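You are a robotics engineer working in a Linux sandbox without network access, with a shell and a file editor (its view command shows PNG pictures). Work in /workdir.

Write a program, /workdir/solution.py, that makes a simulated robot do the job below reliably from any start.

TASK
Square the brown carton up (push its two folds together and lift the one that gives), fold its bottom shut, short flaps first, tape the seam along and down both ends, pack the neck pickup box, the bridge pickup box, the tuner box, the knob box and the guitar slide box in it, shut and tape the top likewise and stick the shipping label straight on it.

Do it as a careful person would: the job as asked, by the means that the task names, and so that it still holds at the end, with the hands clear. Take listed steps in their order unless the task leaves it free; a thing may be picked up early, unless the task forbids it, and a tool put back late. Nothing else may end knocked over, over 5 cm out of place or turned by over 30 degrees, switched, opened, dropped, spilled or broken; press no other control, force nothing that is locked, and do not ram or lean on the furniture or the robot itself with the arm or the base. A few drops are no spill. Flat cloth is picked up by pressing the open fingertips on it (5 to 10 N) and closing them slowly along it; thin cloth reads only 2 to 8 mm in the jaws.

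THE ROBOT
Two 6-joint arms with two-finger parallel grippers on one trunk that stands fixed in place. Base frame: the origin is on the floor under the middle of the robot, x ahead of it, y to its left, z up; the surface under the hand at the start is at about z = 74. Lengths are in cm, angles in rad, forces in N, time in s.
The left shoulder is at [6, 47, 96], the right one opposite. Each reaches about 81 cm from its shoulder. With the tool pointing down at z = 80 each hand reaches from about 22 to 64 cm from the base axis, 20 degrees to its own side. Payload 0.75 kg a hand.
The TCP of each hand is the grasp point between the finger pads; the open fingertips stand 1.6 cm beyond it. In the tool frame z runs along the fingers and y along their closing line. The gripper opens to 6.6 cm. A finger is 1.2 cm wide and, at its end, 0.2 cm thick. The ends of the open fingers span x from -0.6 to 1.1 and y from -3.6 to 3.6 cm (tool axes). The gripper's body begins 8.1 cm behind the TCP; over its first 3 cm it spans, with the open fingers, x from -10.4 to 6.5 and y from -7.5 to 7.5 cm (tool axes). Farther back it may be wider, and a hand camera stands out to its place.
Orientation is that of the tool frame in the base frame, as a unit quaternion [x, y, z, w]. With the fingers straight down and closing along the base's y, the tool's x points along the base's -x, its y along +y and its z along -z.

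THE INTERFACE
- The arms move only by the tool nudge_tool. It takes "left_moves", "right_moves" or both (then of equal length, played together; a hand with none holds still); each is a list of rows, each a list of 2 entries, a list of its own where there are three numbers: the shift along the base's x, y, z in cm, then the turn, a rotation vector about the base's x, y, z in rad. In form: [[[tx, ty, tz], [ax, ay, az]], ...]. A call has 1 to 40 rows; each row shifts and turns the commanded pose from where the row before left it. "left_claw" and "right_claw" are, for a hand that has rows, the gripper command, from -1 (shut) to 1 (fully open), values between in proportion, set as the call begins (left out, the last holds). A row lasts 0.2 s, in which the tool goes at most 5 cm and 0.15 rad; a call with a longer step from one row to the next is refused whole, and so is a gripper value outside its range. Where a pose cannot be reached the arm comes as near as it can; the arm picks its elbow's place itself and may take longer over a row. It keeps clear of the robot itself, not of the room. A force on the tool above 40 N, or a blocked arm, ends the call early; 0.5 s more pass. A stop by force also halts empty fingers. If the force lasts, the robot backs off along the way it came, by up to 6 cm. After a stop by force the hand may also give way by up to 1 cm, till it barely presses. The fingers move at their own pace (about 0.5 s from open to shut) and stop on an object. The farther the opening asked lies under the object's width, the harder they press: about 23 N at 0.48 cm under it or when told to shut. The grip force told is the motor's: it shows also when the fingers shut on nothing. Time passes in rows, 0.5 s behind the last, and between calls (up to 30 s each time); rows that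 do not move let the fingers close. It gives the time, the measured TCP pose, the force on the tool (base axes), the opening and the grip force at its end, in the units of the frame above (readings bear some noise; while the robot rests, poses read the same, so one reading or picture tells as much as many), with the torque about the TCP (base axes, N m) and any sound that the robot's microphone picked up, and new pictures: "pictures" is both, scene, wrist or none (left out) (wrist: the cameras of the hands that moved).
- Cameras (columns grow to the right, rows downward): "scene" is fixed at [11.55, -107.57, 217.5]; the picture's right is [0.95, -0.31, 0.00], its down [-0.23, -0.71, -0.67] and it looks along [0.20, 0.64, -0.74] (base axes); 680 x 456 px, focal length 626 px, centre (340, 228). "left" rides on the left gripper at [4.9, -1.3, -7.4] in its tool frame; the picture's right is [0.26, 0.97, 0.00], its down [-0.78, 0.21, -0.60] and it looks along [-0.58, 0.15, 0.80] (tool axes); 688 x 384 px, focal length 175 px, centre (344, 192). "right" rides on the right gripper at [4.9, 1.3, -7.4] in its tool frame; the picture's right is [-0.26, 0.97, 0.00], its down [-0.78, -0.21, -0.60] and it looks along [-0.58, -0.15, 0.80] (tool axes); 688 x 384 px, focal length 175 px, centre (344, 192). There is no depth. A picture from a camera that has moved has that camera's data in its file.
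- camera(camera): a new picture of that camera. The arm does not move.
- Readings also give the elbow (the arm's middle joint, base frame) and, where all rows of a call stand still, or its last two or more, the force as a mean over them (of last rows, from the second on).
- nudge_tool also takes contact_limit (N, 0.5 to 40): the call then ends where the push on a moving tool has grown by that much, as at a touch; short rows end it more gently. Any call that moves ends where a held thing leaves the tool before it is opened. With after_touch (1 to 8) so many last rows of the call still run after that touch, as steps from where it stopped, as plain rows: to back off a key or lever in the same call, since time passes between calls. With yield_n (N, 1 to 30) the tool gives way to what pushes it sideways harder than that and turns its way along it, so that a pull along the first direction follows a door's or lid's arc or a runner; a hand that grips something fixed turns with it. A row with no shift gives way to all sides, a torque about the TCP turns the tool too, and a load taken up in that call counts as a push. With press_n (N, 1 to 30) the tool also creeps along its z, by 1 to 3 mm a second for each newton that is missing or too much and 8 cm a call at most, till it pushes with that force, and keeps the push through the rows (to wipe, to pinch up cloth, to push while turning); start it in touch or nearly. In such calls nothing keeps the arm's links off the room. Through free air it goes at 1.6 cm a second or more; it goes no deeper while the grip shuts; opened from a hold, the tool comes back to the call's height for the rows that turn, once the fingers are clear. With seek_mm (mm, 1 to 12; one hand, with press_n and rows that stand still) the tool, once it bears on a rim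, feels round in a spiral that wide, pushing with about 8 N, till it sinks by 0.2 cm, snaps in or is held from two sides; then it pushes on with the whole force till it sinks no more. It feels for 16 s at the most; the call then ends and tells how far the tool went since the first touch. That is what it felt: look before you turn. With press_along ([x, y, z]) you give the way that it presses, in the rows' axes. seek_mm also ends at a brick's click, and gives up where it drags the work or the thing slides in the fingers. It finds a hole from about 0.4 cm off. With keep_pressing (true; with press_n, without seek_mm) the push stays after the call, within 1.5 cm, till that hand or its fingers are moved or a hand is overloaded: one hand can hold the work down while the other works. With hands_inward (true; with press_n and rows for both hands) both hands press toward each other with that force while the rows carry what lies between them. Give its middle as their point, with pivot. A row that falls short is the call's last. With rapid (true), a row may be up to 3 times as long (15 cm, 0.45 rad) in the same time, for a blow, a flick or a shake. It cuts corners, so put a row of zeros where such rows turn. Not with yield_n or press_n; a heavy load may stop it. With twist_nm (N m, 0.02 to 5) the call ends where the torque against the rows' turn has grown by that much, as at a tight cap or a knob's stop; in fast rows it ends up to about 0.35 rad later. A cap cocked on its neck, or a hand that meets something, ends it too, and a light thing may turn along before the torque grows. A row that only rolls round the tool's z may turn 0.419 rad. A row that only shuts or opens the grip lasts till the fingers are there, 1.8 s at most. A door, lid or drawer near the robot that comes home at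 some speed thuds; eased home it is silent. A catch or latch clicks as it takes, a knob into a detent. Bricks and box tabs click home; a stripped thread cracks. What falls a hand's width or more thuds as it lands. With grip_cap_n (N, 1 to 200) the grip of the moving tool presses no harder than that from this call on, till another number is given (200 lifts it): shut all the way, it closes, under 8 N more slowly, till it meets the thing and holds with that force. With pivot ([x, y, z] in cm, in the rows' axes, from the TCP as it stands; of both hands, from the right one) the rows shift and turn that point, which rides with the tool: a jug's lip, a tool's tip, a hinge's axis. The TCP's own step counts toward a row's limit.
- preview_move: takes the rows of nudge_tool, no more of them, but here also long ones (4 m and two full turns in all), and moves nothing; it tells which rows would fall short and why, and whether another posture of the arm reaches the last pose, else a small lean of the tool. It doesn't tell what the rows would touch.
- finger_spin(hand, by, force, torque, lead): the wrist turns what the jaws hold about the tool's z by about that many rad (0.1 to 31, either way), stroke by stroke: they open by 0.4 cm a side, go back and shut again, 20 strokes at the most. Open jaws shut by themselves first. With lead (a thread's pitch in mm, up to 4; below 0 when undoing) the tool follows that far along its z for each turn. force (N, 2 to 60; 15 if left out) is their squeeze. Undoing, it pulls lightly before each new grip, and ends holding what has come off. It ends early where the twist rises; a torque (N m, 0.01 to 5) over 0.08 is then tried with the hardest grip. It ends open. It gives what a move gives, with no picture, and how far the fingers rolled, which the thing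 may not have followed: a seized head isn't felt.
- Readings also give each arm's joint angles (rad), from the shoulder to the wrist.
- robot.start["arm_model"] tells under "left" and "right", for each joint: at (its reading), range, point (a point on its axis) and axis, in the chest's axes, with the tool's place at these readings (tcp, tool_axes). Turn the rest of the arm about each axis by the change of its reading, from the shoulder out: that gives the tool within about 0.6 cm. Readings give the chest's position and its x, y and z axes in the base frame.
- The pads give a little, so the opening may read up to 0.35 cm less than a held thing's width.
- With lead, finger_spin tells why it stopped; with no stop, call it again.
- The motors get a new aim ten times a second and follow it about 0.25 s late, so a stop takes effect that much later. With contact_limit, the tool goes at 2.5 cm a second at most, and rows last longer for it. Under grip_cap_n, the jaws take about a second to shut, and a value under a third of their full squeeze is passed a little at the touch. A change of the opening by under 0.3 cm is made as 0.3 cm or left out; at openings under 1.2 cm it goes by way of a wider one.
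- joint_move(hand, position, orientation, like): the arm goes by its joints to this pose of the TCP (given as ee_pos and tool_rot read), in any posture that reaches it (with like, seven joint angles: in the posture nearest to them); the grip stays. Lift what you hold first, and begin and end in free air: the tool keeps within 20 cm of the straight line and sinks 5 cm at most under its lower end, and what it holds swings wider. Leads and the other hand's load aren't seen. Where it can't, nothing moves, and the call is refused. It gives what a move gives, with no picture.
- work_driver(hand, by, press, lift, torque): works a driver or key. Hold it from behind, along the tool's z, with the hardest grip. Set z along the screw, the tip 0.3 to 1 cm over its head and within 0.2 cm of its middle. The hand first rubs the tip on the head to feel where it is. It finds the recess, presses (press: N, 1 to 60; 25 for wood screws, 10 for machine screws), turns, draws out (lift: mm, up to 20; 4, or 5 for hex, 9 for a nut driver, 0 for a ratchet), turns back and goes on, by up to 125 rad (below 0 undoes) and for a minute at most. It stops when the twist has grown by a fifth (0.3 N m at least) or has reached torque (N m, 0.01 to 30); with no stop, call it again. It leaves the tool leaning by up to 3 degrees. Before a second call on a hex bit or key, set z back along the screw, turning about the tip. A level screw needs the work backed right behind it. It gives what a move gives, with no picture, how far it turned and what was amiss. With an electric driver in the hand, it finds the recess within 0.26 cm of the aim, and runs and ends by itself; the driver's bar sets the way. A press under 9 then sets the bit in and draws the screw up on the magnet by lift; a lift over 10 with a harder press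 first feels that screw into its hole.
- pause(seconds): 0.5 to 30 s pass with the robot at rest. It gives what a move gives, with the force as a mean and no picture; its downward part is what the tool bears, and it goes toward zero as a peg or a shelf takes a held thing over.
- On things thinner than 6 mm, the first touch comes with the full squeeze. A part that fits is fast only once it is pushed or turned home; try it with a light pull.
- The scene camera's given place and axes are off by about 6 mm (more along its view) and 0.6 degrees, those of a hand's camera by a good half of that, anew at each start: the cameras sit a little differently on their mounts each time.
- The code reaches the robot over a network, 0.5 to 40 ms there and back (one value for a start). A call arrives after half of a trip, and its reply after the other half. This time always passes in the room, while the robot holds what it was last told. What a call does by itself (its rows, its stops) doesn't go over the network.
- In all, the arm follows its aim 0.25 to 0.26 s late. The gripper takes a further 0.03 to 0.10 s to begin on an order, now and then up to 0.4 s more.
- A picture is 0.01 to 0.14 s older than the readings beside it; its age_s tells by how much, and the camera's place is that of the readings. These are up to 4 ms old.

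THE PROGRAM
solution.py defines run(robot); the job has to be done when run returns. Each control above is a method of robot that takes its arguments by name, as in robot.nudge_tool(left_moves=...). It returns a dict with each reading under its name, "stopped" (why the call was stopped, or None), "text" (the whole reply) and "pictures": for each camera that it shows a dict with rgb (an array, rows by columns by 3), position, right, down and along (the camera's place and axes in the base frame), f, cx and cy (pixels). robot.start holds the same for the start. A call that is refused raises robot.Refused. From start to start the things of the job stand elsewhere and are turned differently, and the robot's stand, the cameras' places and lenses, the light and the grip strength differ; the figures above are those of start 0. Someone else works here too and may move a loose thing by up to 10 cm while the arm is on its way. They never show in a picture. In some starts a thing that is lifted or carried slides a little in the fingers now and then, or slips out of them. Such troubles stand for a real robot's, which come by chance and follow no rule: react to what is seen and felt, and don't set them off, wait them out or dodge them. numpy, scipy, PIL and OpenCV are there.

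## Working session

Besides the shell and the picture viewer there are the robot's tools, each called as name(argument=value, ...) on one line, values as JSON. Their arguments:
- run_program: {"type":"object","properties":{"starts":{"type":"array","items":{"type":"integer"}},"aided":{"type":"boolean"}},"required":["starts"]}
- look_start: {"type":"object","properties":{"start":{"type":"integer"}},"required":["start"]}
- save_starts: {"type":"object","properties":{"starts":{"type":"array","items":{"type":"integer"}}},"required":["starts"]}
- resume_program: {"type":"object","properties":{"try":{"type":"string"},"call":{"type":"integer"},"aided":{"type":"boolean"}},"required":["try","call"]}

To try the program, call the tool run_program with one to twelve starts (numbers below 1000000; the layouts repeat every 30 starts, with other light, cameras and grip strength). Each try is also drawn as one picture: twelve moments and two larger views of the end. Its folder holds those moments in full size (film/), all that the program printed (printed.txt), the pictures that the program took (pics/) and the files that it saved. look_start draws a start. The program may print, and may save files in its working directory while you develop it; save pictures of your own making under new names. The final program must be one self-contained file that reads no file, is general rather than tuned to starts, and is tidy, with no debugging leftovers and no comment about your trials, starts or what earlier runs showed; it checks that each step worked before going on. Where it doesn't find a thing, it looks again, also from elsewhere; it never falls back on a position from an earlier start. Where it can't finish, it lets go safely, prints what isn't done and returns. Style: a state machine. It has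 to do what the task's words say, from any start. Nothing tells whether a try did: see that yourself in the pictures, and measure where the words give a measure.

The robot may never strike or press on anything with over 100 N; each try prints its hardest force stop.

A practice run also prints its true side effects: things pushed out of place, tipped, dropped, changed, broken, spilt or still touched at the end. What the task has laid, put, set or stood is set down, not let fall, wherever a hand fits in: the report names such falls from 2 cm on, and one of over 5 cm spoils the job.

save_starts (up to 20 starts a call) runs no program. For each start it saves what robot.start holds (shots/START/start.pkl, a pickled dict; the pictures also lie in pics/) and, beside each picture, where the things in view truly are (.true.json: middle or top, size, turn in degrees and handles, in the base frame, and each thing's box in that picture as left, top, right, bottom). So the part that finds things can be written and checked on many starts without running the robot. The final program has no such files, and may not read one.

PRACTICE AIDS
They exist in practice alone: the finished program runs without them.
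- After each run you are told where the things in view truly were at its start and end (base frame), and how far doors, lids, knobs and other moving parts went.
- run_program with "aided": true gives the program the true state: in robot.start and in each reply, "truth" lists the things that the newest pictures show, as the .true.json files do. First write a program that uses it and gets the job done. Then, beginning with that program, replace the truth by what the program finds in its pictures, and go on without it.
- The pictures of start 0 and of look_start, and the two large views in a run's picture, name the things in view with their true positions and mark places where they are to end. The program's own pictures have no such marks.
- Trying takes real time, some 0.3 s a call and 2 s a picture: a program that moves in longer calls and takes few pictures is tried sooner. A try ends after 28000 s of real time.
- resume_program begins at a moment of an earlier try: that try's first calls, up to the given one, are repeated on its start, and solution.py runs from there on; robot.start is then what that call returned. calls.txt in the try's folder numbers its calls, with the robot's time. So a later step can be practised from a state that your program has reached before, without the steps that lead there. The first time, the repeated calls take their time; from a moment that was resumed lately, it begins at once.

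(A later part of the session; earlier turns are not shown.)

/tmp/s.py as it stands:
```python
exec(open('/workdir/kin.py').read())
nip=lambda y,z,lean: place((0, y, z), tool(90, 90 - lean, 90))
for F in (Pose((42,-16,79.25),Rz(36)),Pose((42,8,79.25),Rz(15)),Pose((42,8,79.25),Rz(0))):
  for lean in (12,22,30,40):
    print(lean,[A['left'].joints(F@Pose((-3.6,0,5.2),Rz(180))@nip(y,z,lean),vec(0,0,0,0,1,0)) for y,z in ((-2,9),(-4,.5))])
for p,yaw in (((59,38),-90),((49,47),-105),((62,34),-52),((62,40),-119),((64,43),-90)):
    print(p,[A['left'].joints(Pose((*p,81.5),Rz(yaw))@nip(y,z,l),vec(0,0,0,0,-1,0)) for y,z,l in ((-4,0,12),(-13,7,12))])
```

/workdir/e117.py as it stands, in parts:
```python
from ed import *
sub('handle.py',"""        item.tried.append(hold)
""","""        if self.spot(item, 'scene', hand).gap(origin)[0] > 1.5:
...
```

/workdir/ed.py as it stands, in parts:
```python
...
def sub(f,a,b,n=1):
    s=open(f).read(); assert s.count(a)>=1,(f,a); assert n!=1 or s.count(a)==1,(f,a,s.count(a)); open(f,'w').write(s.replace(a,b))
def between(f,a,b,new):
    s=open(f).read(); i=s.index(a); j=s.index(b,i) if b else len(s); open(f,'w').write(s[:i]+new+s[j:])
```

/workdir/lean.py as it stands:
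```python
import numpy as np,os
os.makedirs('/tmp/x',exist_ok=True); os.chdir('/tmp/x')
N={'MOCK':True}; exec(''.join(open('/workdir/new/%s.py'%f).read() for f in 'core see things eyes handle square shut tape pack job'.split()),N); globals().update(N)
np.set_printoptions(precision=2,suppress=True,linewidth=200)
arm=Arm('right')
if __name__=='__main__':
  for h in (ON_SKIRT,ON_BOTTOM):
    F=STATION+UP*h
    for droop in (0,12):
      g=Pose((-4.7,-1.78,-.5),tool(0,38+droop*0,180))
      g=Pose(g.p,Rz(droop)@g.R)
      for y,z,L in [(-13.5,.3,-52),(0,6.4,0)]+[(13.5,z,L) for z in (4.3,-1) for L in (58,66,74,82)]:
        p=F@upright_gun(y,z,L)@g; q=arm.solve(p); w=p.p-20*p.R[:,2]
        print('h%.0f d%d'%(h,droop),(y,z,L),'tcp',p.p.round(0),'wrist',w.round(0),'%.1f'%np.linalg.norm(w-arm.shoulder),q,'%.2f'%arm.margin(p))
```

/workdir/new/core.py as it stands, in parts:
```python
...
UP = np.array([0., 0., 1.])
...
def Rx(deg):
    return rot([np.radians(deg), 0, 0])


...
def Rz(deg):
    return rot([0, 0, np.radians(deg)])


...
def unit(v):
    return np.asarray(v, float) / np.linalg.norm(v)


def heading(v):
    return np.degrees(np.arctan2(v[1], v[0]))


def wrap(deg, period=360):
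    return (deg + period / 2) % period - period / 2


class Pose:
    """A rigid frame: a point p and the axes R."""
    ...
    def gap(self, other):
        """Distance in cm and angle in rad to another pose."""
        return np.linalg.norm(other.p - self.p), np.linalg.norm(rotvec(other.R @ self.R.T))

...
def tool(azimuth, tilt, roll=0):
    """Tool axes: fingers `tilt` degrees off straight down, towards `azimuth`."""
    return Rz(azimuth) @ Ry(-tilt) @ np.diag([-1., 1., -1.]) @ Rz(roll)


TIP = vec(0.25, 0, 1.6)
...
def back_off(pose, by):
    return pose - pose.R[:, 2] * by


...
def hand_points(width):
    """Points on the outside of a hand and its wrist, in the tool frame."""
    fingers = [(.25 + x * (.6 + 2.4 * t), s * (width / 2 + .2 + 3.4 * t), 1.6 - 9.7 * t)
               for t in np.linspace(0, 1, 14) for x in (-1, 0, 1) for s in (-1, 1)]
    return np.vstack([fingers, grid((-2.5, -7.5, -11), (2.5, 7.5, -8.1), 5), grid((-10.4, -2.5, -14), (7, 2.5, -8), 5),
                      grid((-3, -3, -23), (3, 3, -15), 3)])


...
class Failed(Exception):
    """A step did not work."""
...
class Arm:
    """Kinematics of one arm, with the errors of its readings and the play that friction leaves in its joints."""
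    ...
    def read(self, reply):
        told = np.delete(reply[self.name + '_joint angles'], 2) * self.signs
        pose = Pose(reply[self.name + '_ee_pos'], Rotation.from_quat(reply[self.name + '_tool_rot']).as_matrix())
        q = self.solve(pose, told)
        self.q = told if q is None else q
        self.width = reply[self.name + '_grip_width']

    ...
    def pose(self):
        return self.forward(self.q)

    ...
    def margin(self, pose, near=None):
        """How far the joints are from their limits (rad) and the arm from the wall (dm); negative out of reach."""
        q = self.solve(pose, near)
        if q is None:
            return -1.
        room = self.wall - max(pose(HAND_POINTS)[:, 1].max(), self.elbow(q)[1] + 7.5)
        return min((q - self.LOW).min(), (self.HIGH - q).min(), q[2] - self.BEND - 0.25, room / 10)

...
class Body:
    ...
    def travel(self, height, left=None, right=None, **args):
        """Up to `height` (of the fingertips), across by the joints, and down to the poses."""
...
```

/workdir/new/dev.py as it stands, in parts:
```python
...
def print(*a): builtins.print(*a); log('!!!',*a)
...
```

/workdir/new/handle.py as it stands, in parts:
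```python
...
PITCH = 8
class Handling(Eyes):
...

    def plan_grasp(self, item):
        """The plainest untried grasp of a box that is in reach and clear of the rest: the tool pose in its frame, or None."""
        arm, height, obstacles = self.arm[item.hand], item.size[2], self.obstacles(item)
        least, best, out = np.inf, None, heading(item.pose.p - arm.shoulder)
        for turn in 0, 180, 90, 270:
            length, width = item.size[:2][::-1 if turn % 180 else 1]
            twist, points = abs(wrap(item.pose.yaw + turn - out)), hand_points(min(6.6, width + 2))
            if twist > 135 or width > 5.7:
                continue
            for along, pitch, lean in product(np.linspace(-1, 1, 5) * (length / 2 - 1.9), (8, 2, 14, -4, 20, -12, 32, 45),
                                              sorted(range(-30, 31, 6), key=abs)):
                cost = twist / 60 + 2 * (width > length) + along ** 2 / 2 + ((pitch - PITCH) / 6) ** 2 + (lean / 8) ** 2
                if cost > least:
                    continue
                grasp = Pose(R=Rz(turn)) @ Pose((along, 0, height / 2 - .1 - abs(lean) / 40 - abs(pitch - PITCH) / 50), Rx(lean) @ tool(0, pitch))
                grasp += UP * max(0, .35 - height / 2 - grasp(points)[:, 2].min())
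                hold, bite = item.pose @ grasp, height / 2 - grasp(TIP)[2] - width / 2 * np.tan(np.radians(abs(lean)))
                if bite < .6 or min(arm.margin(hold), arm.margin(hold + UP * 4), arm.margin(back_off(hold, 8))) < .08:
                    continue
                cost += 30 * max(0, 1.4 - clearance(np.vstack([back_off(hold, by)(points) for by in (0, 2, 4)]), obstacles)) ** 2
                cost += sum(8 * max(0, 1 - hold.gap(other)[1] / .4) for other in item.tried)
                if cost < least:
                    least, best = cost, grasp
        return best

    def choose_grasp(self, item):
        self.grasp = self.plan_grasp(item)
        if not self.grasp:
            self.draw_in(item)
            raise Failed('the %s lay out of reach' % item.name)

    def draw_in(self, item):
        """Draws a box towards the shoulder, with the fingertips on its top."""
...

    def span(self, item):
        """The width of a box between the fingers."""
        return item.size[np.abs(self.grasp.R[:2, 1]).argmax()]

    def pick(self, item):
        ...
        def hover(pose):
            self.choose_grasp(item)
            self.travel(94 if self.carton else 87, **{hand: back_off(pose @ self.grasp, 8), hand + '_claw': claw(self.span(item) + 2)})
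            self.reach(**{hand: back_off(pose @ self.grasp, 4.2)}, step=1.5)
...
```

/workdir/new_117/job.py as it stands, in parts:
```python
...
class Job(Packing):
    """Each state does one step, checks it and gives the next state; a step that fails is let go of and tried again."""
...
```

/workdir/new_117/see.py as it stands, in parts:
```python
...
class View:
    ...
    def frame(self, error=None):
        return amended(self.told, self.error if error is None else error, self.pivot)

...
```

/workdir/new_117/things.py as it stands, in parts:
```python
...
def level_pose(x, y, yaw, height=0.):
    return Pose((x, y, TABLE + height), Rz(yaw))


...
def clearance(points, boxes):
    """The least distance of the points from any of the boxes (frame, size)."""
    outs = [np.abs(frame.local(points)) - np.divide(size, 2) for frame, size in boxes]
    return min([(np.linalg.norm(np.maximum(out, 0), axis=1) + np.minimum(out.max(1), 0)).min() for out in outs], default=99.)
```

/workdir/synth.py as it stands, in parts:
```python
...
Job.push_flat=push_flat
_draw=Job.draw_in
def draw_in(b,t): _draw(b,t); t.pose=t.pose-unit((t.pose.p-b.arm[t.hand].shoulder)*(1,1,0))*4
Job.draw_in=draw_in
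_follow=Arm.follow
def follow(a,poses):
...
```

```bash
cd /workdir && cat runs/118_start40/log.txt | cut -c1-220 | sed -n 12,80p; grep -n "draw_in\|pick" runs/118_start40/trace.txt | cut -c1-200 | head -60; echo; grep -n "draw_in\|bridge" runs/118_start46/trace.txt | cut -c1-200 | head -30
```

```text
see find:1064 #9 p9 sr q0.70/171 m30 z0 tape g [ 46.2 -24.6   4.4] 
see close_on:1073 #12 p11 sr q0.66/282 m40 z5 tape g [ 46.4 -24.4   4.4] d[ 0.2 -0.1] -1 t0 z0.0
see move_gun:1189 #22 p13 sr q0.77/242 m47 z1 tape g [ 51.9 -63.3 -50.5] d[ 0.3 -0.2] -1 t0 z0.0
===== clear_bench call 23 t 35.0 cpu 4
see draw_in:1233 #29 p15 sl q0.75/168 m31 z4 bridge [62.  14.9 87.8] d[ 0.6 -0. ] -2 t0 z-0.0
   at failure p18 [43.8  5.9 74.7] y0.1 t0 w2 [0 ? 0 0] ['clear_bench:1957', 'move_aside:1294', 'pick:1249', 'close_on:1072', 'hover:1244', 'choose_grasp:1223']
!!! clear_bench: the bridge pickup box lay out of reach
===== clear_bench call 36 t 59.2 cpu 4
see close_on:1073 #40 p20 sl q0.59/119 m11 z10 bridge [65.2  9.1 90.4] d[-0.4  1.1] -1 t0 z-0.0
  TXT 41 draw_in:1229 ["left hand out of reach, approached as far as the arm can: row 16 (row 16: the arm can't take that pose from this posture; short by 3.3 cm and 0.035 rad)"]
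   at failure p23 [43.8  6.  74.7] y0.0 t0 w2 [0 ? 0 0] ['clear_bench:1957', 'move_aside:1294', 'pick:1249', 'close_on:1072', 'hover:1244', 'choose_grasp:1222', 'draw_in:1229', 'travel:387', 'move:354', 'nudge:332']
!!! clear_bench: a pose is out of reach
  TXT 46 withdraw:1937 ["left hand out of reach, approached as far as the arm can: row 2 (row 2: the arm can't take that pose from this posture; short by 0.6 cm and 0.0 rad)"]
  TXT 47 rest:1057 ["left hand out of reach, approached as far as the arm can: row 1 (row 1: the arm can't take that pose from this posture; short by 2.9 cm and 0.0 rad)"]
===== clear_bench call 48 t 74.3 cpu 5
  TXT 49 draw_in:1229 ["left hand out of reach, approached as far as the arm can: row 8 (row 8: the arm can't take that pose from this posture; short by 0.5 cm and 0.0 rad)"]
  TXT 50 draw_in:1230 ["left hand out of reach, approached as far as the arm can: row 6 (row 6: the arm can't take that pose from this posture; short by 0.0 cm and 0.0 rad)"]
  TXT 51 draw_in:1231 ["left hand out of reach, approached as far as the arm can: row 1 (row 1: the arm can't take that pose from this posture; short by 2.2 cm and 0.035 rad)"]
   at failure p26 [43.8  6.  74.7] y0.0 t0 w2 [0 ? 0 0] ['clear_bench:1957', 'move_aside:1294', 'pick:1249', 'close_on:1072', 'hover:1244', 'choose_grasp:1222', 'draw_in:1231', 'rub:433', 'move:354', 'nudge:332']
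!!! clear_bench: a pose is out of reach
===== clear_bench call 61 t 93.8 cpu 5
see draw_in:1233 #67 p28 sl q0.79/160 m32 z3 bridge [66.6  7.2 91.2] d[ 0.7 -0.2] -1 t0 z-0.0
   at failure p31 [43.8  6.  74.6] y0.1 t0 w2 [0 ? 0 0] ['clear_bench:1957', 'move_aside:1294', 'pick:1249', 'close_on:1072', 'hover:1244', 'choose_grasp:1223']
!!! clear_bench: the bridge pickup box lay out of reach
===== clear_bench call 77 t 118.0 cpu 5
  TXT 79 draw_in:1230 ["left hand out of reach, approached as far as the arm can: row 1 (row 1: the arm can't take that pose from this posture; short by 0.0 cm and 0.0 rad)"]
  TXT 80 draw_in:1231 ["left hand out of reach, approached as far as the arm can: row 1 (row 1: the arm can't take that pose from this posture; short by 2.3 cm and 0.035 rad)"]
   at failure p34 [43.8  6.  74.6] y0.1 t0 w2 [0 ? 0 0] ['clear_bench:1957', 'move_aside:1294', 'pick:1249', 'close_on:1072', 'hover:1244', 'choose_grasp:1222', 'draw_in:1231', 'rub:433', 'move:354', 'nudge:332']
!!! clear_bench: a pose is out of reach
===== clear_bench call 90 t 137.7 cpu 6
see draw_in:1233 #96 p36 sl q0.77/183 m36 z1 bridge [66.6  7.3 91.3] d[ 0.7 -0.1] -1 t0 z-0.0
   at failure p39 [43.8  6.  74.6] y0.1 t0 w2 [0 ? 0 0] ['clear_bench:1957', 'move_aside:1294', 'pick:1249', 'close_on:1072', 'hover:1244', 'choose_grasp:1223']
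!!! clear_bench: the bridge pickup box lay out of reach
!!! Not done: clear_bench, bring_to_bench, square_up, stand_carton, fold_bottom, tape_bottom, turn_over, open_top, pack_boxes, fold_top, tape_top, put_label, return_gun
END clear_bench 161.6 cpu 6 {'clear_bench': 6}
28:24 41 choose_grasp:1222>draw_in:1229  l[61.8 15.3 78.8]>[ 0.3 -0.1  0.2] F[-8  5  4] w0.9 [43.8  5.9 74.7] y0.1 t0 w2 [0 ? 0 0]
29:25 44 choose_grasp:1222>draw_in:1230 P5 l[62.2 15.1 78.3]>[-0.3  0.2  0.5] F[-6  3  9] w0.9 [43.8  5.9 74.7] y0.1 t0 w2 [0 ? 0 0]
30:26 46 choose_grasp:1222>draw_in:1231 P5 l[58.5 17.6 77.1]>[-0.5  0.4  1.2] F[ 2 -2  3] w0.9 [43.8  5.9 74.7] y0.1 t0 w2 [0 ? 0 0]
31:27 47 choose_grasp:1222>draw_in:1232  l[58.7 17.7 81.2]>[-0.1 -0.  -0. ] F[ 7 -5 -7] w0.9 [43.8  5.9 74.7] y0.1 t0 w2 [0 ? 0 0]
32:see draw_in:1233 #29 p15 sl q0.75/168 m31 z4 bridge [62.  14.9 87.8] d[ 0.6 -0. ] -2 t0 z-0.0
33:   at failure p18 [43.8  5.9 74.7] y0.1 t0 w2 [0 ? 0 0] ['clear_bench:1957', 'move_aside:1294', 'pick:1249', 'close_on:1072', 'hover:1244', 'choose_grasp:1223']
34:!!! clear_bench: the bridge pickup box lay out of reach
43:  TXT 41 draw_in:1229 ["left hand out of reach, approached as far as the arm can: row 16 (row 16: the arm can't take that pose from this posture; short by 3.3 cm and 0.035 rad)"]
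44:41 68 choose_grasp:1222>draw_in:1229  l[65.1  8.9 82.2]>[-0.   0.  -3.1] F[-4  4  5] w1.0 [43.8  6.  74.7] y0.0 t0 w2 [0 ? 0 0]
45:   at failure p23 [43.8  6.  74.7] y0.0 t0 w2 [0 ? 0 0] ['clear_bench:1957', 'move_aside:1294', 'pick:1249', 'close_on:1072', 'hover:1244', 'choose_grasp:1222', 'draw_in:1229', 'travel:387', 'move:
54:  TXT 49 draw_in:1229 ["left hand out of reach, approached as far as the arm can: row 8 (row 8: the arm can't take that pose from this posture; short by 0.5 cm and 0.0 rad)"]
55:49 77 choose_grasp:1222>draw_in:1229  l[65.7  8.9 85.4]>[-0.6  0.  -6.4] F[-8  7  4] w1.0 [43.8  6.  74.7] y0.0 t0 w2 [0 ? 0 0]
56:  TXT 50 draw_in:1230 ["left hand out of reach, approached as far as the arm can: row 6 (row 6: the arm can't take that pose from this posture; short by 0.0 cm and 0.0 rad)"]
57:50 79 choose_grasp:1222>draw_in:1230 P5 l[65.8  8.9 84. ]>[-0.1  0.   1.5] F[-7  6  3] w1.0 [43.8  6.  74.7] y0.0 t0 w2 [0 ? 0 0]
58:  TXT 51 draw_in:1231 ["left hand out of reach, approached as far as the arm can: row 1 (row 1: the arm can't take that pose from this posture; short by 2.2 cm and 0.035 rad)"]
59:51 80 choose_grasp:1222>draw_in:1231 P5 l[65.7  8.9 84. ]>[-4.2  2.7 -0. ] F[-6  5  4] w1.0 [43.8  6.  74.7] y0.0 t0 w2 [0 ? 0 0]
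60:   at failure p26 [43.8  6.  74.7] y0.0 t0 w2 [0 ? 0 0] ['clear_bench:1957', 'move_aside:1294', 'pick:1249', 'close_on:1072', 'hover:1244', 'choose_grasp:1222', 'draw_in:1231', 'rub:433', 'move:354
70:62 98 choose_grasp:1222>draw_in:1229  l[64.7  9.7 78.4]>[ 0.4 -0.8  0.7] F[-8  6  6] w1.0 [43.8  6.  74.7] y0.0 t0 w2 [0 ? 0 0]
71:63 101 choose_grasp:1222>draw_in:1230 P5 l[65.1  9.5 78.3]>[-0.4  0.2  0.1] F[-8  5  8] w1.0 [43.8  6.  74.7] y0.0 t0 w2 [0 ? 0 0]
72:64 103 choose_grasp:1222>draw_in:1231 P5 l[60.8 12.2 75.2]>[ 0.1 -0.1  3. ] F[10 -5 -9] w1.0 [43.8  6.  74.6] y0.1 t0 w2 [0 ? 0 0]
73:65 104 choose_grasp:1222>draw_in:1232  l[61.4 11.9 81.2]>[-0.6  0.3 -2. ] F[ 8 -6 -8] w1.0 [43.8  6.  74.7] y0.0 t0 w2 [0 ? ? ?]
74:see draw_in:1233 #67 p28 sl q0.79/160 m32 z3 bridge [66.6  7.2 91.2] d[ 0.7 -0.2] -1 t0 z-0.0
75:   at failure p31 [43.8  6.  74.6] y0.1 t0 w2 [0 ? 0 0] ['clear_bench:1957', 'move_aside:1294', 'pick:1249', 'close_on:1072', 'hover:1244', 'choose_grasp:1223']
76:!!! clear_bench: the bridge pickup box lay out of reach
85:78 122 choose_grasp:1222>draw_in:1229  l[66.3  7.7 79. ]>[ 0.3 -0.4  0.1] F[-9  9  4] w1.0 [43.8  6.  74.7] y0.1 t0 w2 [0 ? 0 ?]
86:  TXT 79 draw_in:1230 ["left hand out of reach, approached as far as the arm can: row 1 (row 1: the arm can't take that pose from this posture; short by 0.0 cm and 0.0 rad)"]
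87:79 123 choose_grasp:1222>draw_in:1230 P5 l[66.4  7.6 79. ]>[-0.2  0.1 -0. ] F[-10   8   4] w1.0 [43.8  6.  74.7] y0.1 t0 w2 [0 ? 0 ?]
88:  TXT 80 draw_in:1231 ["left hand out of reach, approached as far as the arm can: row 1 (row 1: the arm can't take that pose from this posture; short by 2.3 cm and 0.035 rad)"]
89:80 124 choose_grasp:1222>draw_in:1231 P5 l[66.5  7.6 79. ]>[-4.2  2.8 -0. ] F[-10   8   4] w1.0 [43.8  6.  74.7] y0.1 t0 w2 [0 ? 0 ?]
90:   at failure p34 [43.8  6.  74.6] y0.1 t0 w2 [0 ? 0 0] ['clear_bench:1957', 'move_aside:1294', 'pick:1249', 'close_on:1072', 'hover:1244', 'choose_grasp:1222', 'draw_in:1231', 'rub:433', 'move:354
100:91 142 choose_grasp:1222>draw_in:1229  l[66.3  7.7 78.9]>[ 0.3 -0.5  0.2] F[-9  8  5] w1.0 [43.8  6.  74.7] y0.0 t0 w2 [0 ? 0 0]
101:92 145 choose_grasp:1222>draw_in:1230 P5 l[66.7  7.5 78.3]>[-0.4  0.2  0.6] F[-8  4  8] w1.0 [43.8  6.  74.7] y0.0 t0 w2 [0 ? 0 0]
102:93 147 choose_grasp:1222>draw_in:1231 P5 l[63.4  9.7 78.2]>[-0.9  0.5  0. ] F[ 8 -5  5] w1.0 [43.8  6.  74.7] y0.0 t0 w2 [0 ? 0 0]
103:94 148 choose_grasp:1222>draw_in:1232  l[63.1  9.9 81.4]>[ 0.4 -0.2  0.9] F[10 -7 -7] w1.0 [43.8  6.  74.7] y0.0 t0 w2 [0 ? ? ?]
104:see draw_in:1233 #96 p36 sl q0.77/183 m36 z1 bridge [66.6  7.3 91.3] d[ 0.7 -0.1] -1 t0 z-0.0
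105:   at failure p39 [43.8  6.  74.6] y0.1 t0 w2 [0 ? 0 0] ['clear_bench:1957', 'move_aside:1294', 'pick:1249', 'close_on:1072', 'hover:1244', 'choose_grasp:1223']
106:!!! clear_bench: the bridge pickup box lay out of reach

8:see survey:1946 #5 p5 rsl q0.80/60 m13 z3 bridge [ 64.3   9.5 103.6] d[-0.5  0.4] -0 t0 z-0.0
29:26 50 choose_grasp:1222>draw_in:1229  l[64.4  9.6 79.3]>[-0.1 -0.1 -0.2] F[-9  6  5] w1.0 [41.3  5.9 74.7] y21.7 t0 w2 [? -0 ? 0]
30:27 53 choose_grasp:1222>draw_in:1230 P5 l[64.8  9.3 78.3]>[-0.4  0.3  0.9] F[-8  4  9] w1.0 [41.3  5.9 74.7] y21.7 t0 w2 [? -0 ? 0]
31:28 55 choose_grasp:1222>draw_in:1231 P5 l[60.6 11.8 75.9]>[-0.   0.2  2.5] F[ 7 -5 -6] w1.0 [41.3  5.9 74.7] y21.7 t0 w2 [? -0 ? 0]
32:29 56 choose_grasp:1222>draw_in:1232  l[61.  11.6 81.4]>[-0.5  0.2 -1.5] F[ 9 -5 -8] w1.0 [41.3  5.9 74.7] y21.7 t0 w2 [? -0 ? 0]
33:see draw_in:1233 #31 p17 sl q0.78/179 m35 z2 bridge [ 64.6   9.6 104. ] d[-0.2  0.5] -0 t0 z-0.0
35:!!! clear_bench: the bridge pickup box lay out of reach
47:see close_on:1073 #46 p22 sl q0.83/153 m34 z1 bridge [ 64.6   9.7 104.6] d[-0.2  0.6] 1 t0 z-0.0
49:see pick:1255 #49 p24 sl q0.82/147 m33 z0 bridge [ 64.6   9.7 104. ] d[-0.2  0.6] 0 t0 z-0.0
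58:see move_aside:1296 #60 p27 sl q0.81/142 m30 z3 bridge [ 35.4  40.5 174. ] [8.5 5.  3.6] d[-0.5  0.8] 1 t0 z-0.0
```

View /workdir/runs/118_start40/film.png

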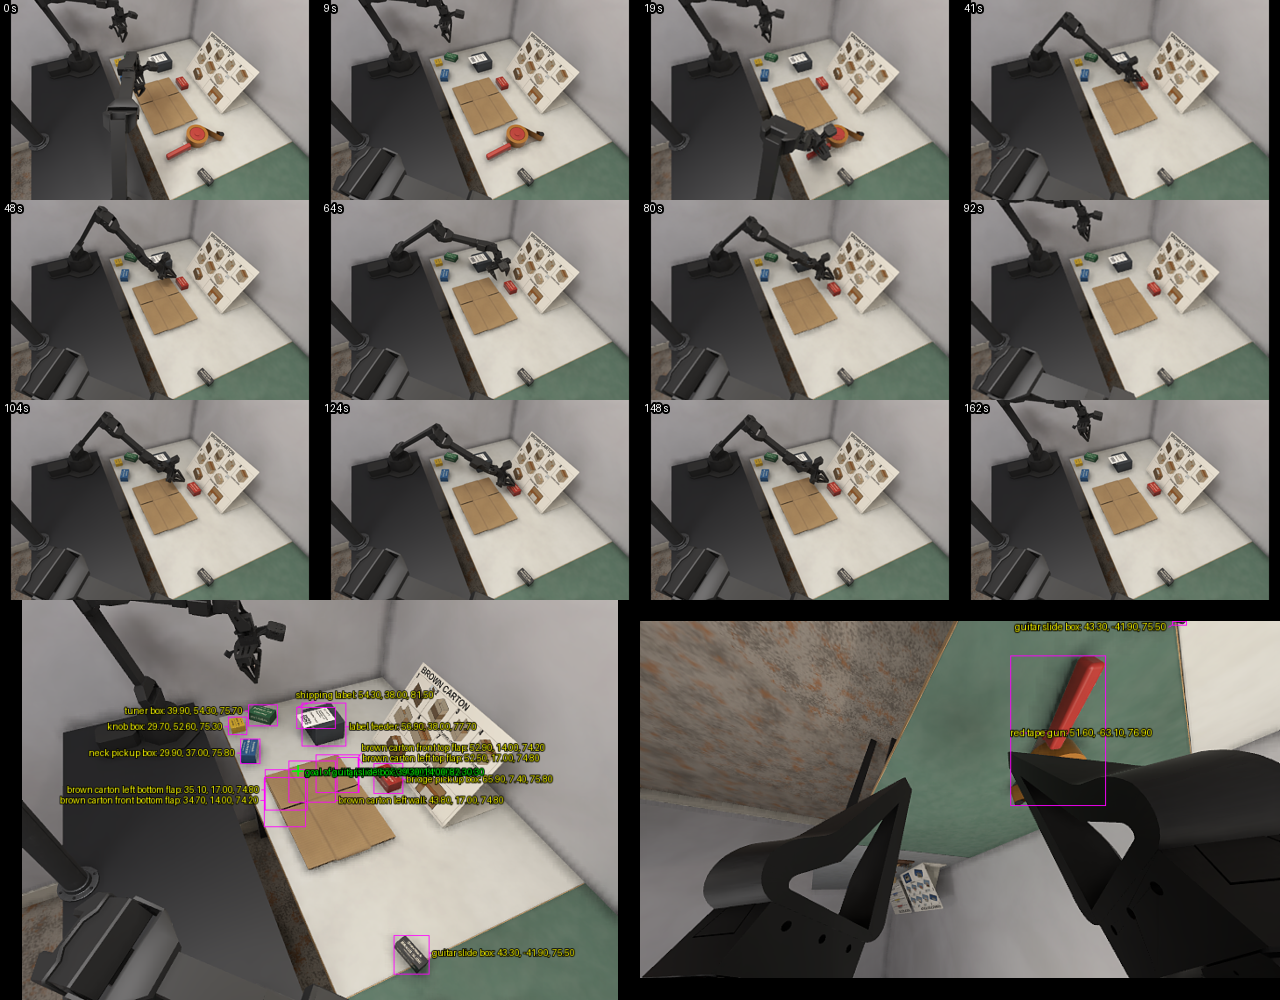

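```bash
cd /workdir && cat > t_reach.py <<'E'
from lean import *
A=Arm('left')
def best(size,rel,pitches,leans,skews,end,bar,bitebar=.6):
    top=0; how=None; height=size[2]
    for turn in 0,180,90,270:
        length,width=size[:2][::-1 if turn%180 else 1]
        if abs(wrap(rel+turn))>135 or width>5.7: continue
        points=hand_points(min(6.6,width+2))
        for along,pitch,lean,skew in product((-(length/2-end),0,length/2-end),pitches,leans,skews):
            g=Pose(R=Rz(turn))@Pose((along,0,height/2-.1-abs(lean)/40-abs(pitch-8)/50),Rz(skew)@Rx(lean)@tool(0,pitch))
            g+=UP*max(0,.35-height/2-g(points)[:,2].min())
            if height/2-g(TIP)[2]-width/2*np.tan(np.radians(abs(lean)))<bitebar: continue
            d=max(top,55)+.25
            while True:
                hold=level_pose(*(A.shoulder[:2]+d*Rz(-33)[:2,0]),rel-33,height/2)@g
                if min(A.margin(hold),A.margin(hold+UP*4),A.margin(back_off(hold,8)))<bar: break
                top,how=d,(along,pitch,lean,skew); d+=.25
    return top,how
for size in (8.5,5,3.6),(5.5,5,2.6):
  for rel in (0,30,45,55,70,90):
    print(size,rel,best(size,rel,(8,2,14,-4,20,-12,32,45),range(-30,31,6),(0,),1.9,.08),best(size,rel,(8,2,14,-4,20,-12,32,45,55),range(-30,31,6),(0,),1.9,.045),
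      best(size,rel,(8,20,32,45,55),range(-30,31,6),(0,-15,15),1.9,.045),best(size,rel,(8,20,32,45,55),range(-30,31,6),(0,-22,22),1.2,.045))
E
time python3 t_reach.py; grep -h "moved\|someone" -i runs/11[0-8]_start*/printed.txt | sort | uniq -c | head; cat moved.py | head -30
```

```text
(8.5, 5, 3.6) 0 (73.5, (-2.35, 45, -6, 0)) (75.0, (-2.35, 55, -18, 0)) (75.0, (-2.35, 55, -18, 0)) (75.75, (-3.05, 55, -18, 0))
(8.5, 5, 3.6) 30 (73.25, (-2.35, 45, -18, 0)) (74.0, (-2.35, 55, -18, 0)) (75.0, (-2.35, 55, -18, -15)) (75.75, (-3.05, 55, -18, -22))
(8.5, 5, 3.6) 45 (71.0, (-2.35, 45, -18, 0)) (71.75, (-2.35, 45, -18, 0)) (73.5, (-2.35, 45, -18, -15)) (74.75, (-3.05, 55, -18, -22))
(8.5, 5, 3.6) 55 (69.25, (-2.35, 32, -18, 0)) (69.75, (-2.35, 32, -18, 0)) (72.0, (-2.35, 45, -18, -15)) (73.25, (-3.05, 45, -18, -22))
(8.5, 5, 3.6) 70 (68.0, (-2.35, 8, -24, 0)) (68.5, (-2.35, 8, -24, 0)) (69.25, (-2.35, 32, -18, -15)) (70.25, (-3.05, 32, -18, -22))
(8.5, 5, 3.6) 90 (66.75, (-2.35, 2, -24, 0)) (67.25, (-2.35, 2, -24, 0)) (67.5, (-2.35, 8, -24, -15)) (67.75, (0, 8, -24, -22))
(5.5, 5, 2.6) 0 (71.75, (-0.8500000000000001, 45, -6, 0)) (73.5, (-0.8500000000000001, 55, -6, 0)) (73.5, (-0.8500000000000001, 55, -6, 0)) (74.25, (-1.55, 55, -6, 0))
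(5.5, 5, 2.6) 30 (70.25, (-0.8500000000000001, 45, -6, 0)) (71.25, (-0.8500000000000001, 55, -6, 0)) (73.0, (-0.8500000000000001, 55, -6, -15)) (74.0, (-1.55, 55, -6, -22))
(5.5, 5, 2.6) 45 (68.25, (-0.8500000000000001, 32, -12, 0)) (69.0, (-0.8500000000000001, 32, -12, 0)) (71.0, (-0.8500000000000001, 55, -6, -15)) (72.5, (-1.55, 55, -6, -22))
(5.5, 5, 2.6) 55 (69.25, (-0.6000000000000001, 32, 12, 0)) (70.25, (-0.6000000000000001, 55, 6, 0)) (72.25, (-0.6000000000000001, 55, 6, 15)) (73.5, (-1.3, 55, 6, 22))
(5.5, 5, 2.6) 70 (71.0, (-0.6000000000000001, 45, 6, 0)) (72.5, (-0.6000000000000001, 55, 6, 0)) (73.0, (-0.6000000000000001, 55, -6, 15)) (73.75, (-1.3, 55, -6, 22))
(5.5, 5, 2.6) 90 (71.5, (-0.6000000000000001, 45, -6, 0)) (73.25, (-0.6000000000000001, 55, -6, 0)) (73.25, (-0.6000000000000001, 55, -6, 0)) (74.0, (-1.3, 55, -6, 0))
import pickle,sys,numpy as np
D=pickle.load(open('/workdir/runs/%s_start%s/data.pkl'%tuple(sys.argv[1:3]),'rb')); last={}
for i,r in enumerate(D['rec'],1):
    for x in r[1].get('truth',[]):
        n=x['name']
        if n.startswith('brown') or (len(sys.argv)>3 and sys.argv[3] not in n): continue
        c=np.r_[x['centre'],x['yaw']/5,x.get('tilt',0)/5]
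        if n in last and np.abs(c-last[n][1]).max()>.5 and (x['centre'][2]<78 or 'label' in n) and (last[n][1][2]<78 or 'label' in n): print(last[n][0],'->',i,r[3],n,last[n][1][:3],round(last[n][1][3]*5),'->',x['centre'],x['yaw'],x.get('tilt'))
        last[n]=(i,c)
real	0m4.276s
user	0m4.391s
sys	0m0.036s
```

```bash
cd /workdir && python3 - <<'E'
from ed import *
between('handle.py','    def plan_grasp(self, item):','    def span(self, item):','''    def plan_grasp(self, item):
        """The plainest untried grasp of a box that is in reach and clear of the rest: the tool pose in the box's frame.

        A skewed grasp reaches farther; the closing fingers turn the box into line.
        """
        arm, height, obstacles = self.arm[item.hand], item.size[2], self.obstacles(item)
        least, best, out = np.inf, None, heading(item.pose.p - arm.shoulder)
        for skew, turn in product((0, -12, 12, -22, 22), (0, 180, 90, 270)):
            length, width = item.size[:2][::-1 if turn % 180 else 1]
            twist, points = abs(wrap(item.pose.yaw + turn - out)), hand_points(min(6.6, width + 2))
            if twist > 135 or width > 5.7 or skew and best:
                continue
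            for along, pitch, lean in product(np.linspace(-1, 1, 5) * (length / 2 - 1.9), (8, 2, 14, -4, 20, -12, 32, 45),
                                              sorted(range(-30, 31, 6), key=abs)):
                cost = twist / 60 + 2 * (width > length) + along ** 2 / 2 + ((pitch - PITCH) / 6) ** 2 + (lean / 8) ** 2
                if cost > least:
                    continue
                depth = .1 + abs(lean) / 40 + abs(pitch - PITCH) / 50
                grasp = Pose(R=Rz(turn)) @ Pose((along, 0, height / 2 - depth), Rz(skew) @ Rx(lean) @ tool(0, pitch))
                grasp += UP * max(0, .35 - height / 2 - grasp(points)[:, 2].min())
                hold, bite = item.pose @ grasp, height / 2 - grasp(TIP)[2] - width / 2 * np.tan(np.radians(abs(lean)))
                if bite < .6 or min(map(arm.margin, (hold, hold + UP * 4, back_off(hold, 8)))) < (.05 if skew else .08):
                    continue
                cost += 30 * max(0, 1.4 - clearance(np.vstack([back_off(hold, by)(points) for by in (0, 2, 4)]), obstacles)) ** 2
                cost += sum(8 * max(0, 1 - hold.gap(other)[1] / .4) for other in item.tried)
                if cost < least:
                    least, best = cost, grasp
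        if not best:
            raise Failed('the %s is out of reach' % item.name)
        return best

''')
sub('handle.py','''            self.choose_grasp(item)
            self.travel(94''','''            self.grasp = self.plan_grasp(item)
            self.travel(94''')
sub('handle.py','''        self.choose_grasp(item)
        hold = origin''','''        self.grasp = self.plan_grasp(item)
        hold = origin''')
s=open('/workdir/synth.py').read()
s=s.replace("_draw=Job.draw_in\ndef draw_in(b,t): _draw(b,t); t.pose=t.pose-unit((t.pose.p-b.arm[t.hand].shoulder)*(1,1,0))*4\nJob.draw_in=draw_in\n","")
open('/workdir/synth.py','w').write(s)
E
cd /workdir; ./b.sh bring_to_bench 5 118 40 77; python3 synth.py "[43,51,107]" 2>&1 | cut -c1-260
```

```text
43 done [] {}
  w 62 43 10 -95 | 54 40 -86 | 50 -26 10 | 39 54 164 | 36 35 203 | 55 53 -10 | 65 7 119 | 44 -41 170
51 done [] {}
  w 62 48 14 -106 | 58 36 -74 | 46 -25 5 | 52 54 29 | 41 53 88 | 66 7 91 | 38 41 159 | 52 -39 78
107 clear_bench ['clear_bench: the bridge pickup box is out of reach', 'clear_bench: the bridge pickup box is out of reach', 'Not done: clear_bench, bring_to_bench, square_up, stand_carton, fold_bottom, tape_bottom, turn_over, open_top, pack_boxes, fold_top, t
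  w 61 44 11 -96 | 48 46 -101 | 46 -26 3 | 29 34 104 | 64 6 74 | 38 40 95 | 49 32 34 | 61 -41 142
```

resume_program(try="118_start40", call=77, aided=true)

```text
start 40: the program ran to its end; ended at 154 s after 23 calls; force stops 0; side effects: none; picture: runs/119_start40/film.png
truly, at the start (base frame, cm): brown carton middle [43.8, 14.0, 74.2], turned -90.0 degrees; neck pickup box middle [29.9, 37.0, 75.8], turned -114.0 degrees; brown carton inside top [39.3, 14.0, 82.3], turned -90.0 degrees; bridge pickup box middle [61.4, 14.9, 75.8], turned -90.0 degrees; tuner box middle [39.9, 54.3, 75.7], turned 133.0 degrees; knob box middle [29.7, 52.6, 75.3], turned 87.0 degrees; guitar slide box middle [43.3, -41.9, 75.5], turned -77.0 degrees; shipping label middle [54.3, 38.0, 81.5], turned -90.0 degrees; brown carton back bottom flap middle [34.7, -2.0, 75.1], turned to 0.0 degrees (shut 90.0, open 0.0); brown carton right bottom flap middle [35.1, -5.0, 74.5], turned to -0.0 degrees (shut 90.0, open 0.0); brown carton front bottom flap middle [34.7, 14.0, 74.2], turned to 0.0 degrees (shut 90.0, open 0.0); brown carton left bottom flap middle [35.1, 17.0, 74.8], turned to 0.0 degrees (shut 90.0, open 0.0); brown carton back wall middle [43.8, -2.0, 75.1], turned to 178.0 degrees (shut 90.0, open 0.0); brown carton right wall middle [43.8, -5.0, 74.5], turned to 2.0 degrees (shut 90.0, open 0.0); brown carton left wall middle [43.8, 17.0, 74.8], turned to 2.0 degrees (shut 90.0, open 0.0); brown carton back top flap middle [52.9, -2.0, 75.1], turned to 0.0 degrees (shut 90.0, open 0.0)
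truly, at the end (base frame, cm): neck pickup box middle [29.9, 37.0, 75.8], turned -114.0 degrees; brown carton inside top [39.3, 14.0, 82.3], turned -90.0 degrees; bridge pickup box middle [40.7, 43.7, 75.8], turned 56.0 degrees; tuner box middle [39.9, 54.3, 75.7], turned 133.0 degrees; knob box middle [29.7, 52.6, 75.3], turned 87.0 degrees; guitar slide box middle [43.3, -41.9, 75.5], turned -77.0 degrees; shipping label middle [54.3, 38.0, 81.5], turned -90.0 degrees; label feeder middle [56.9, 38.0, 77.7], turned -90.0 degrees; brown carton left bottom flap middle [35.1, 17.0, 74.8], turned to 0.0 degrees (shut 90.0, open 0.0); red tape gun middle [51.6, -63.1, 76.9], turned -49.0 degrees; brown carton left wall middle [43.8, 17.0, 74.8], turned to 2.0 degrees (shut 90.0, open 0.0); brown carton front bottom flap middle [34.7, 14.0, 74.2], turned to 0.0 degrees (shut 90.0, open 0.0); brown carton left top flap middle [52.5, 17.0, 74.8], turned to 0.0 degrees (shut 90.0, open 0.0); brown carton front top flap middle [52.9, 14.0, 74.2], turned to 0.0 degrees (shut 90.0, open 0.0)
truly, parts that move: brown carton back bottom flap turns from 90 (shut) to 0 (open) degrees: 0 at the start, 0 to 0 on the way, 0 at the end; brown carton right bottom flap turns from 90 (shut) to 0 (open) degrees: -0 at the start, -0 to -0 on the way, -0 at the end; brown carton front bottom flap turns from 90 (shut) to 0 (open) degrees: 0 at the start, 0 to 0 on the way, 0 at the end; brown carton left bottom flap turns from 90 (shut) to 0 (open) degrees: 0 at the start, 0 to 0 on the way, 0 at the end; brown carton back wall turns from 90 (shut) to 0 (open) degrees: 178 at the start, 178 to 178 on the way, 178 at the end; brown carton right wall turns from 90 (shut) to 0 (open) degrees: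 2 at the start, 2 to 2 on the way, 2 at the end; brown carton left wall turns from 90 (shut) to 0 (open) degrees: 2 at the start, 2 to 2 on the way, 2 at the end; brown carton back top flap turns from 90 (shut) to 0 (open) degrees: 0 at the start, 0 to 0 on the way, 0 at the end
END bring_to_bench {}
```

```bash
cd /workdir && cut -c1-200 runs/119_start40/trace.txt | head -40
```

```text
===== clear_bench call 77 t 118.9 cpu 0
78 123 close_on:1072>hover:1235  l[63.1 13.6 81.3]>[ 0.4 -0.2 -0. ] F[1 0 3] w6.6 [43.8  6.  74.7] y-0.0 t0 w2 [? ? ? ?]
79 124 close_on:1072>hover:1236  l[65.  11.4 78. ]>[ 0.3 -0.1  0.6] F[-12   5   5] w6.6 [43.8  6.  74.7] y-0.0 t0 w2 [? ? ? ?]
80 125 close_on:1072>hover:1236  l[65.3 11.2 78.6]>[-0.   0.   0.1] F[ 2 -1 -6] w6.6 [43.8  6.  74.7] y-0.0 t0 w2 [? ? ? ?]
see close_on:1073 #82 p4 sl q0.66/160 m23 z4 bridge [66.5  7.4 91.9] d[ 0.6 -0. ] -0 t0 z-0.0
83 126 move_aside:1284>pick:1244  l[65.6 10.9 78.4]>[-0.2  0.  -0.2] F[15 -6 -8] w6.6 [43.8  6.  74.7] y0.0 t0 w2 [0 ? ? ?]
84 127 move_aside:1284>pick:1244  l[65.5 10.9 78.4]>[-0.1  0.1 -0.2] F[12 -6 -6] w6.6 [43.8  6.  74.7] y0.0 t0 w2 [0 ? ? ?]
85 128 move_aside:1284>pick:1244  l[65.3 11.1 78. ]>[ 0.2 -0.1  0.2] F[-3  2  2] w6.6 [43.8  6.  74.7] y0.0 t0 w2 [0 ? ? ?]
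86 129 move_aside:1284>pick:1244  l[65.3 10.8 78.2]>[ 0.2  0.1 -0. ] F[-9  4  4] w6.6 [43.8  6.  74.7] y0.0 t0 w2 [0 ? ? ?]
see pick:1245 #88 p6 sl q0.71/158 m28 z1 bridge [66.5  7.3 91.2] d[ 0.6 -0.1] -1 t0 z-0.0
89 130 move_aside:1284>pick:1248  l[67.   8.6 75.9]>[ 0.2  0.4 -0.1] F[-15   7   6] w6.6 [43.8  6.  74.7] y0.0 t0 w2 [0 ? 0 0]
90 132 move_aside:1284>pick:1249  l[67.3  8.7 76.3]>[-0.3 -0.1 -0.4] F[-7  4  7] w5.5 [43.8  6.  74.7] y0.0 t0 w2 [0 ? 0 0]
91 134 move_aside:1284>pick:1251  l[64.4 12.8 79. ]>[-0.1 -0.4  0.8] F[ 14  -5 -10] w5.3 [43.8  6.  74.7] y0.0 t0 w2 [0 ? ? ?]
93 143 move_aside:1285>set_down:1255  l[40.4 42.  80.9]>[-0.1  0.3 -1.1] F[1 0 2] w5.2 [43.8  5.9 74.7] y-0.1 t0 w2 [0 ? 0 0]
94 144 move_aside:1285>set_down:1256  l[40.2 42.5 76.8]>[ 0.1 -0.2 -0.2] F[-1 -2 10] w5.2 [43.8  5.9 74.7] y-0.1 t0 w2 [0 ? 0 0]
95 146 move_aside:1285>set_down:1257 P5 l[40.2 42.5 76.8]>[-0.  0.  0.] F[-1 -2  8] w5.2 [43.8  5.9 74.7] y-0.1 t0 w2 [0 ? 0 0]
96 147 move_aside:1285>set_down:1258  l[40.2 42.6 76.6]>[ 0.1 -0.1  0.2] F[-1  1  4] w6.6 [43.8  5.9 74.7] y-0.1 t0 w2 [0 ? 0 0]
97 149 move_aside:1285>set_down:1260  l[39.6 37.9 84.8]>[-0.3 -0.   0.1] F[ 1  1 -6] w6.6 [43.8  5.9 74.7] y-0.1 t0 w2 [0 ? 0 0]
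see move_aside:1286 #99 p9 sl q0.60/112 m14 z3 bridge [40.7 44.3 56.6] [8.5 5.  3.6] d[0.  0.6] 1 t0 z-0.0
100 154 move_aside:1288>rest:1057  l[ 36.1  36.  101.6]>[-0.1 -0.   0.4] F[ 8 -4  4] w6.6 [43.8  5.9 74.6] y0.0 t0 w2 [0 ? 0 ?]
===== bring_to_bench call 100 t 154.3 cpu 5
END bring_to_bench 154.3 cpu 5 {}
```

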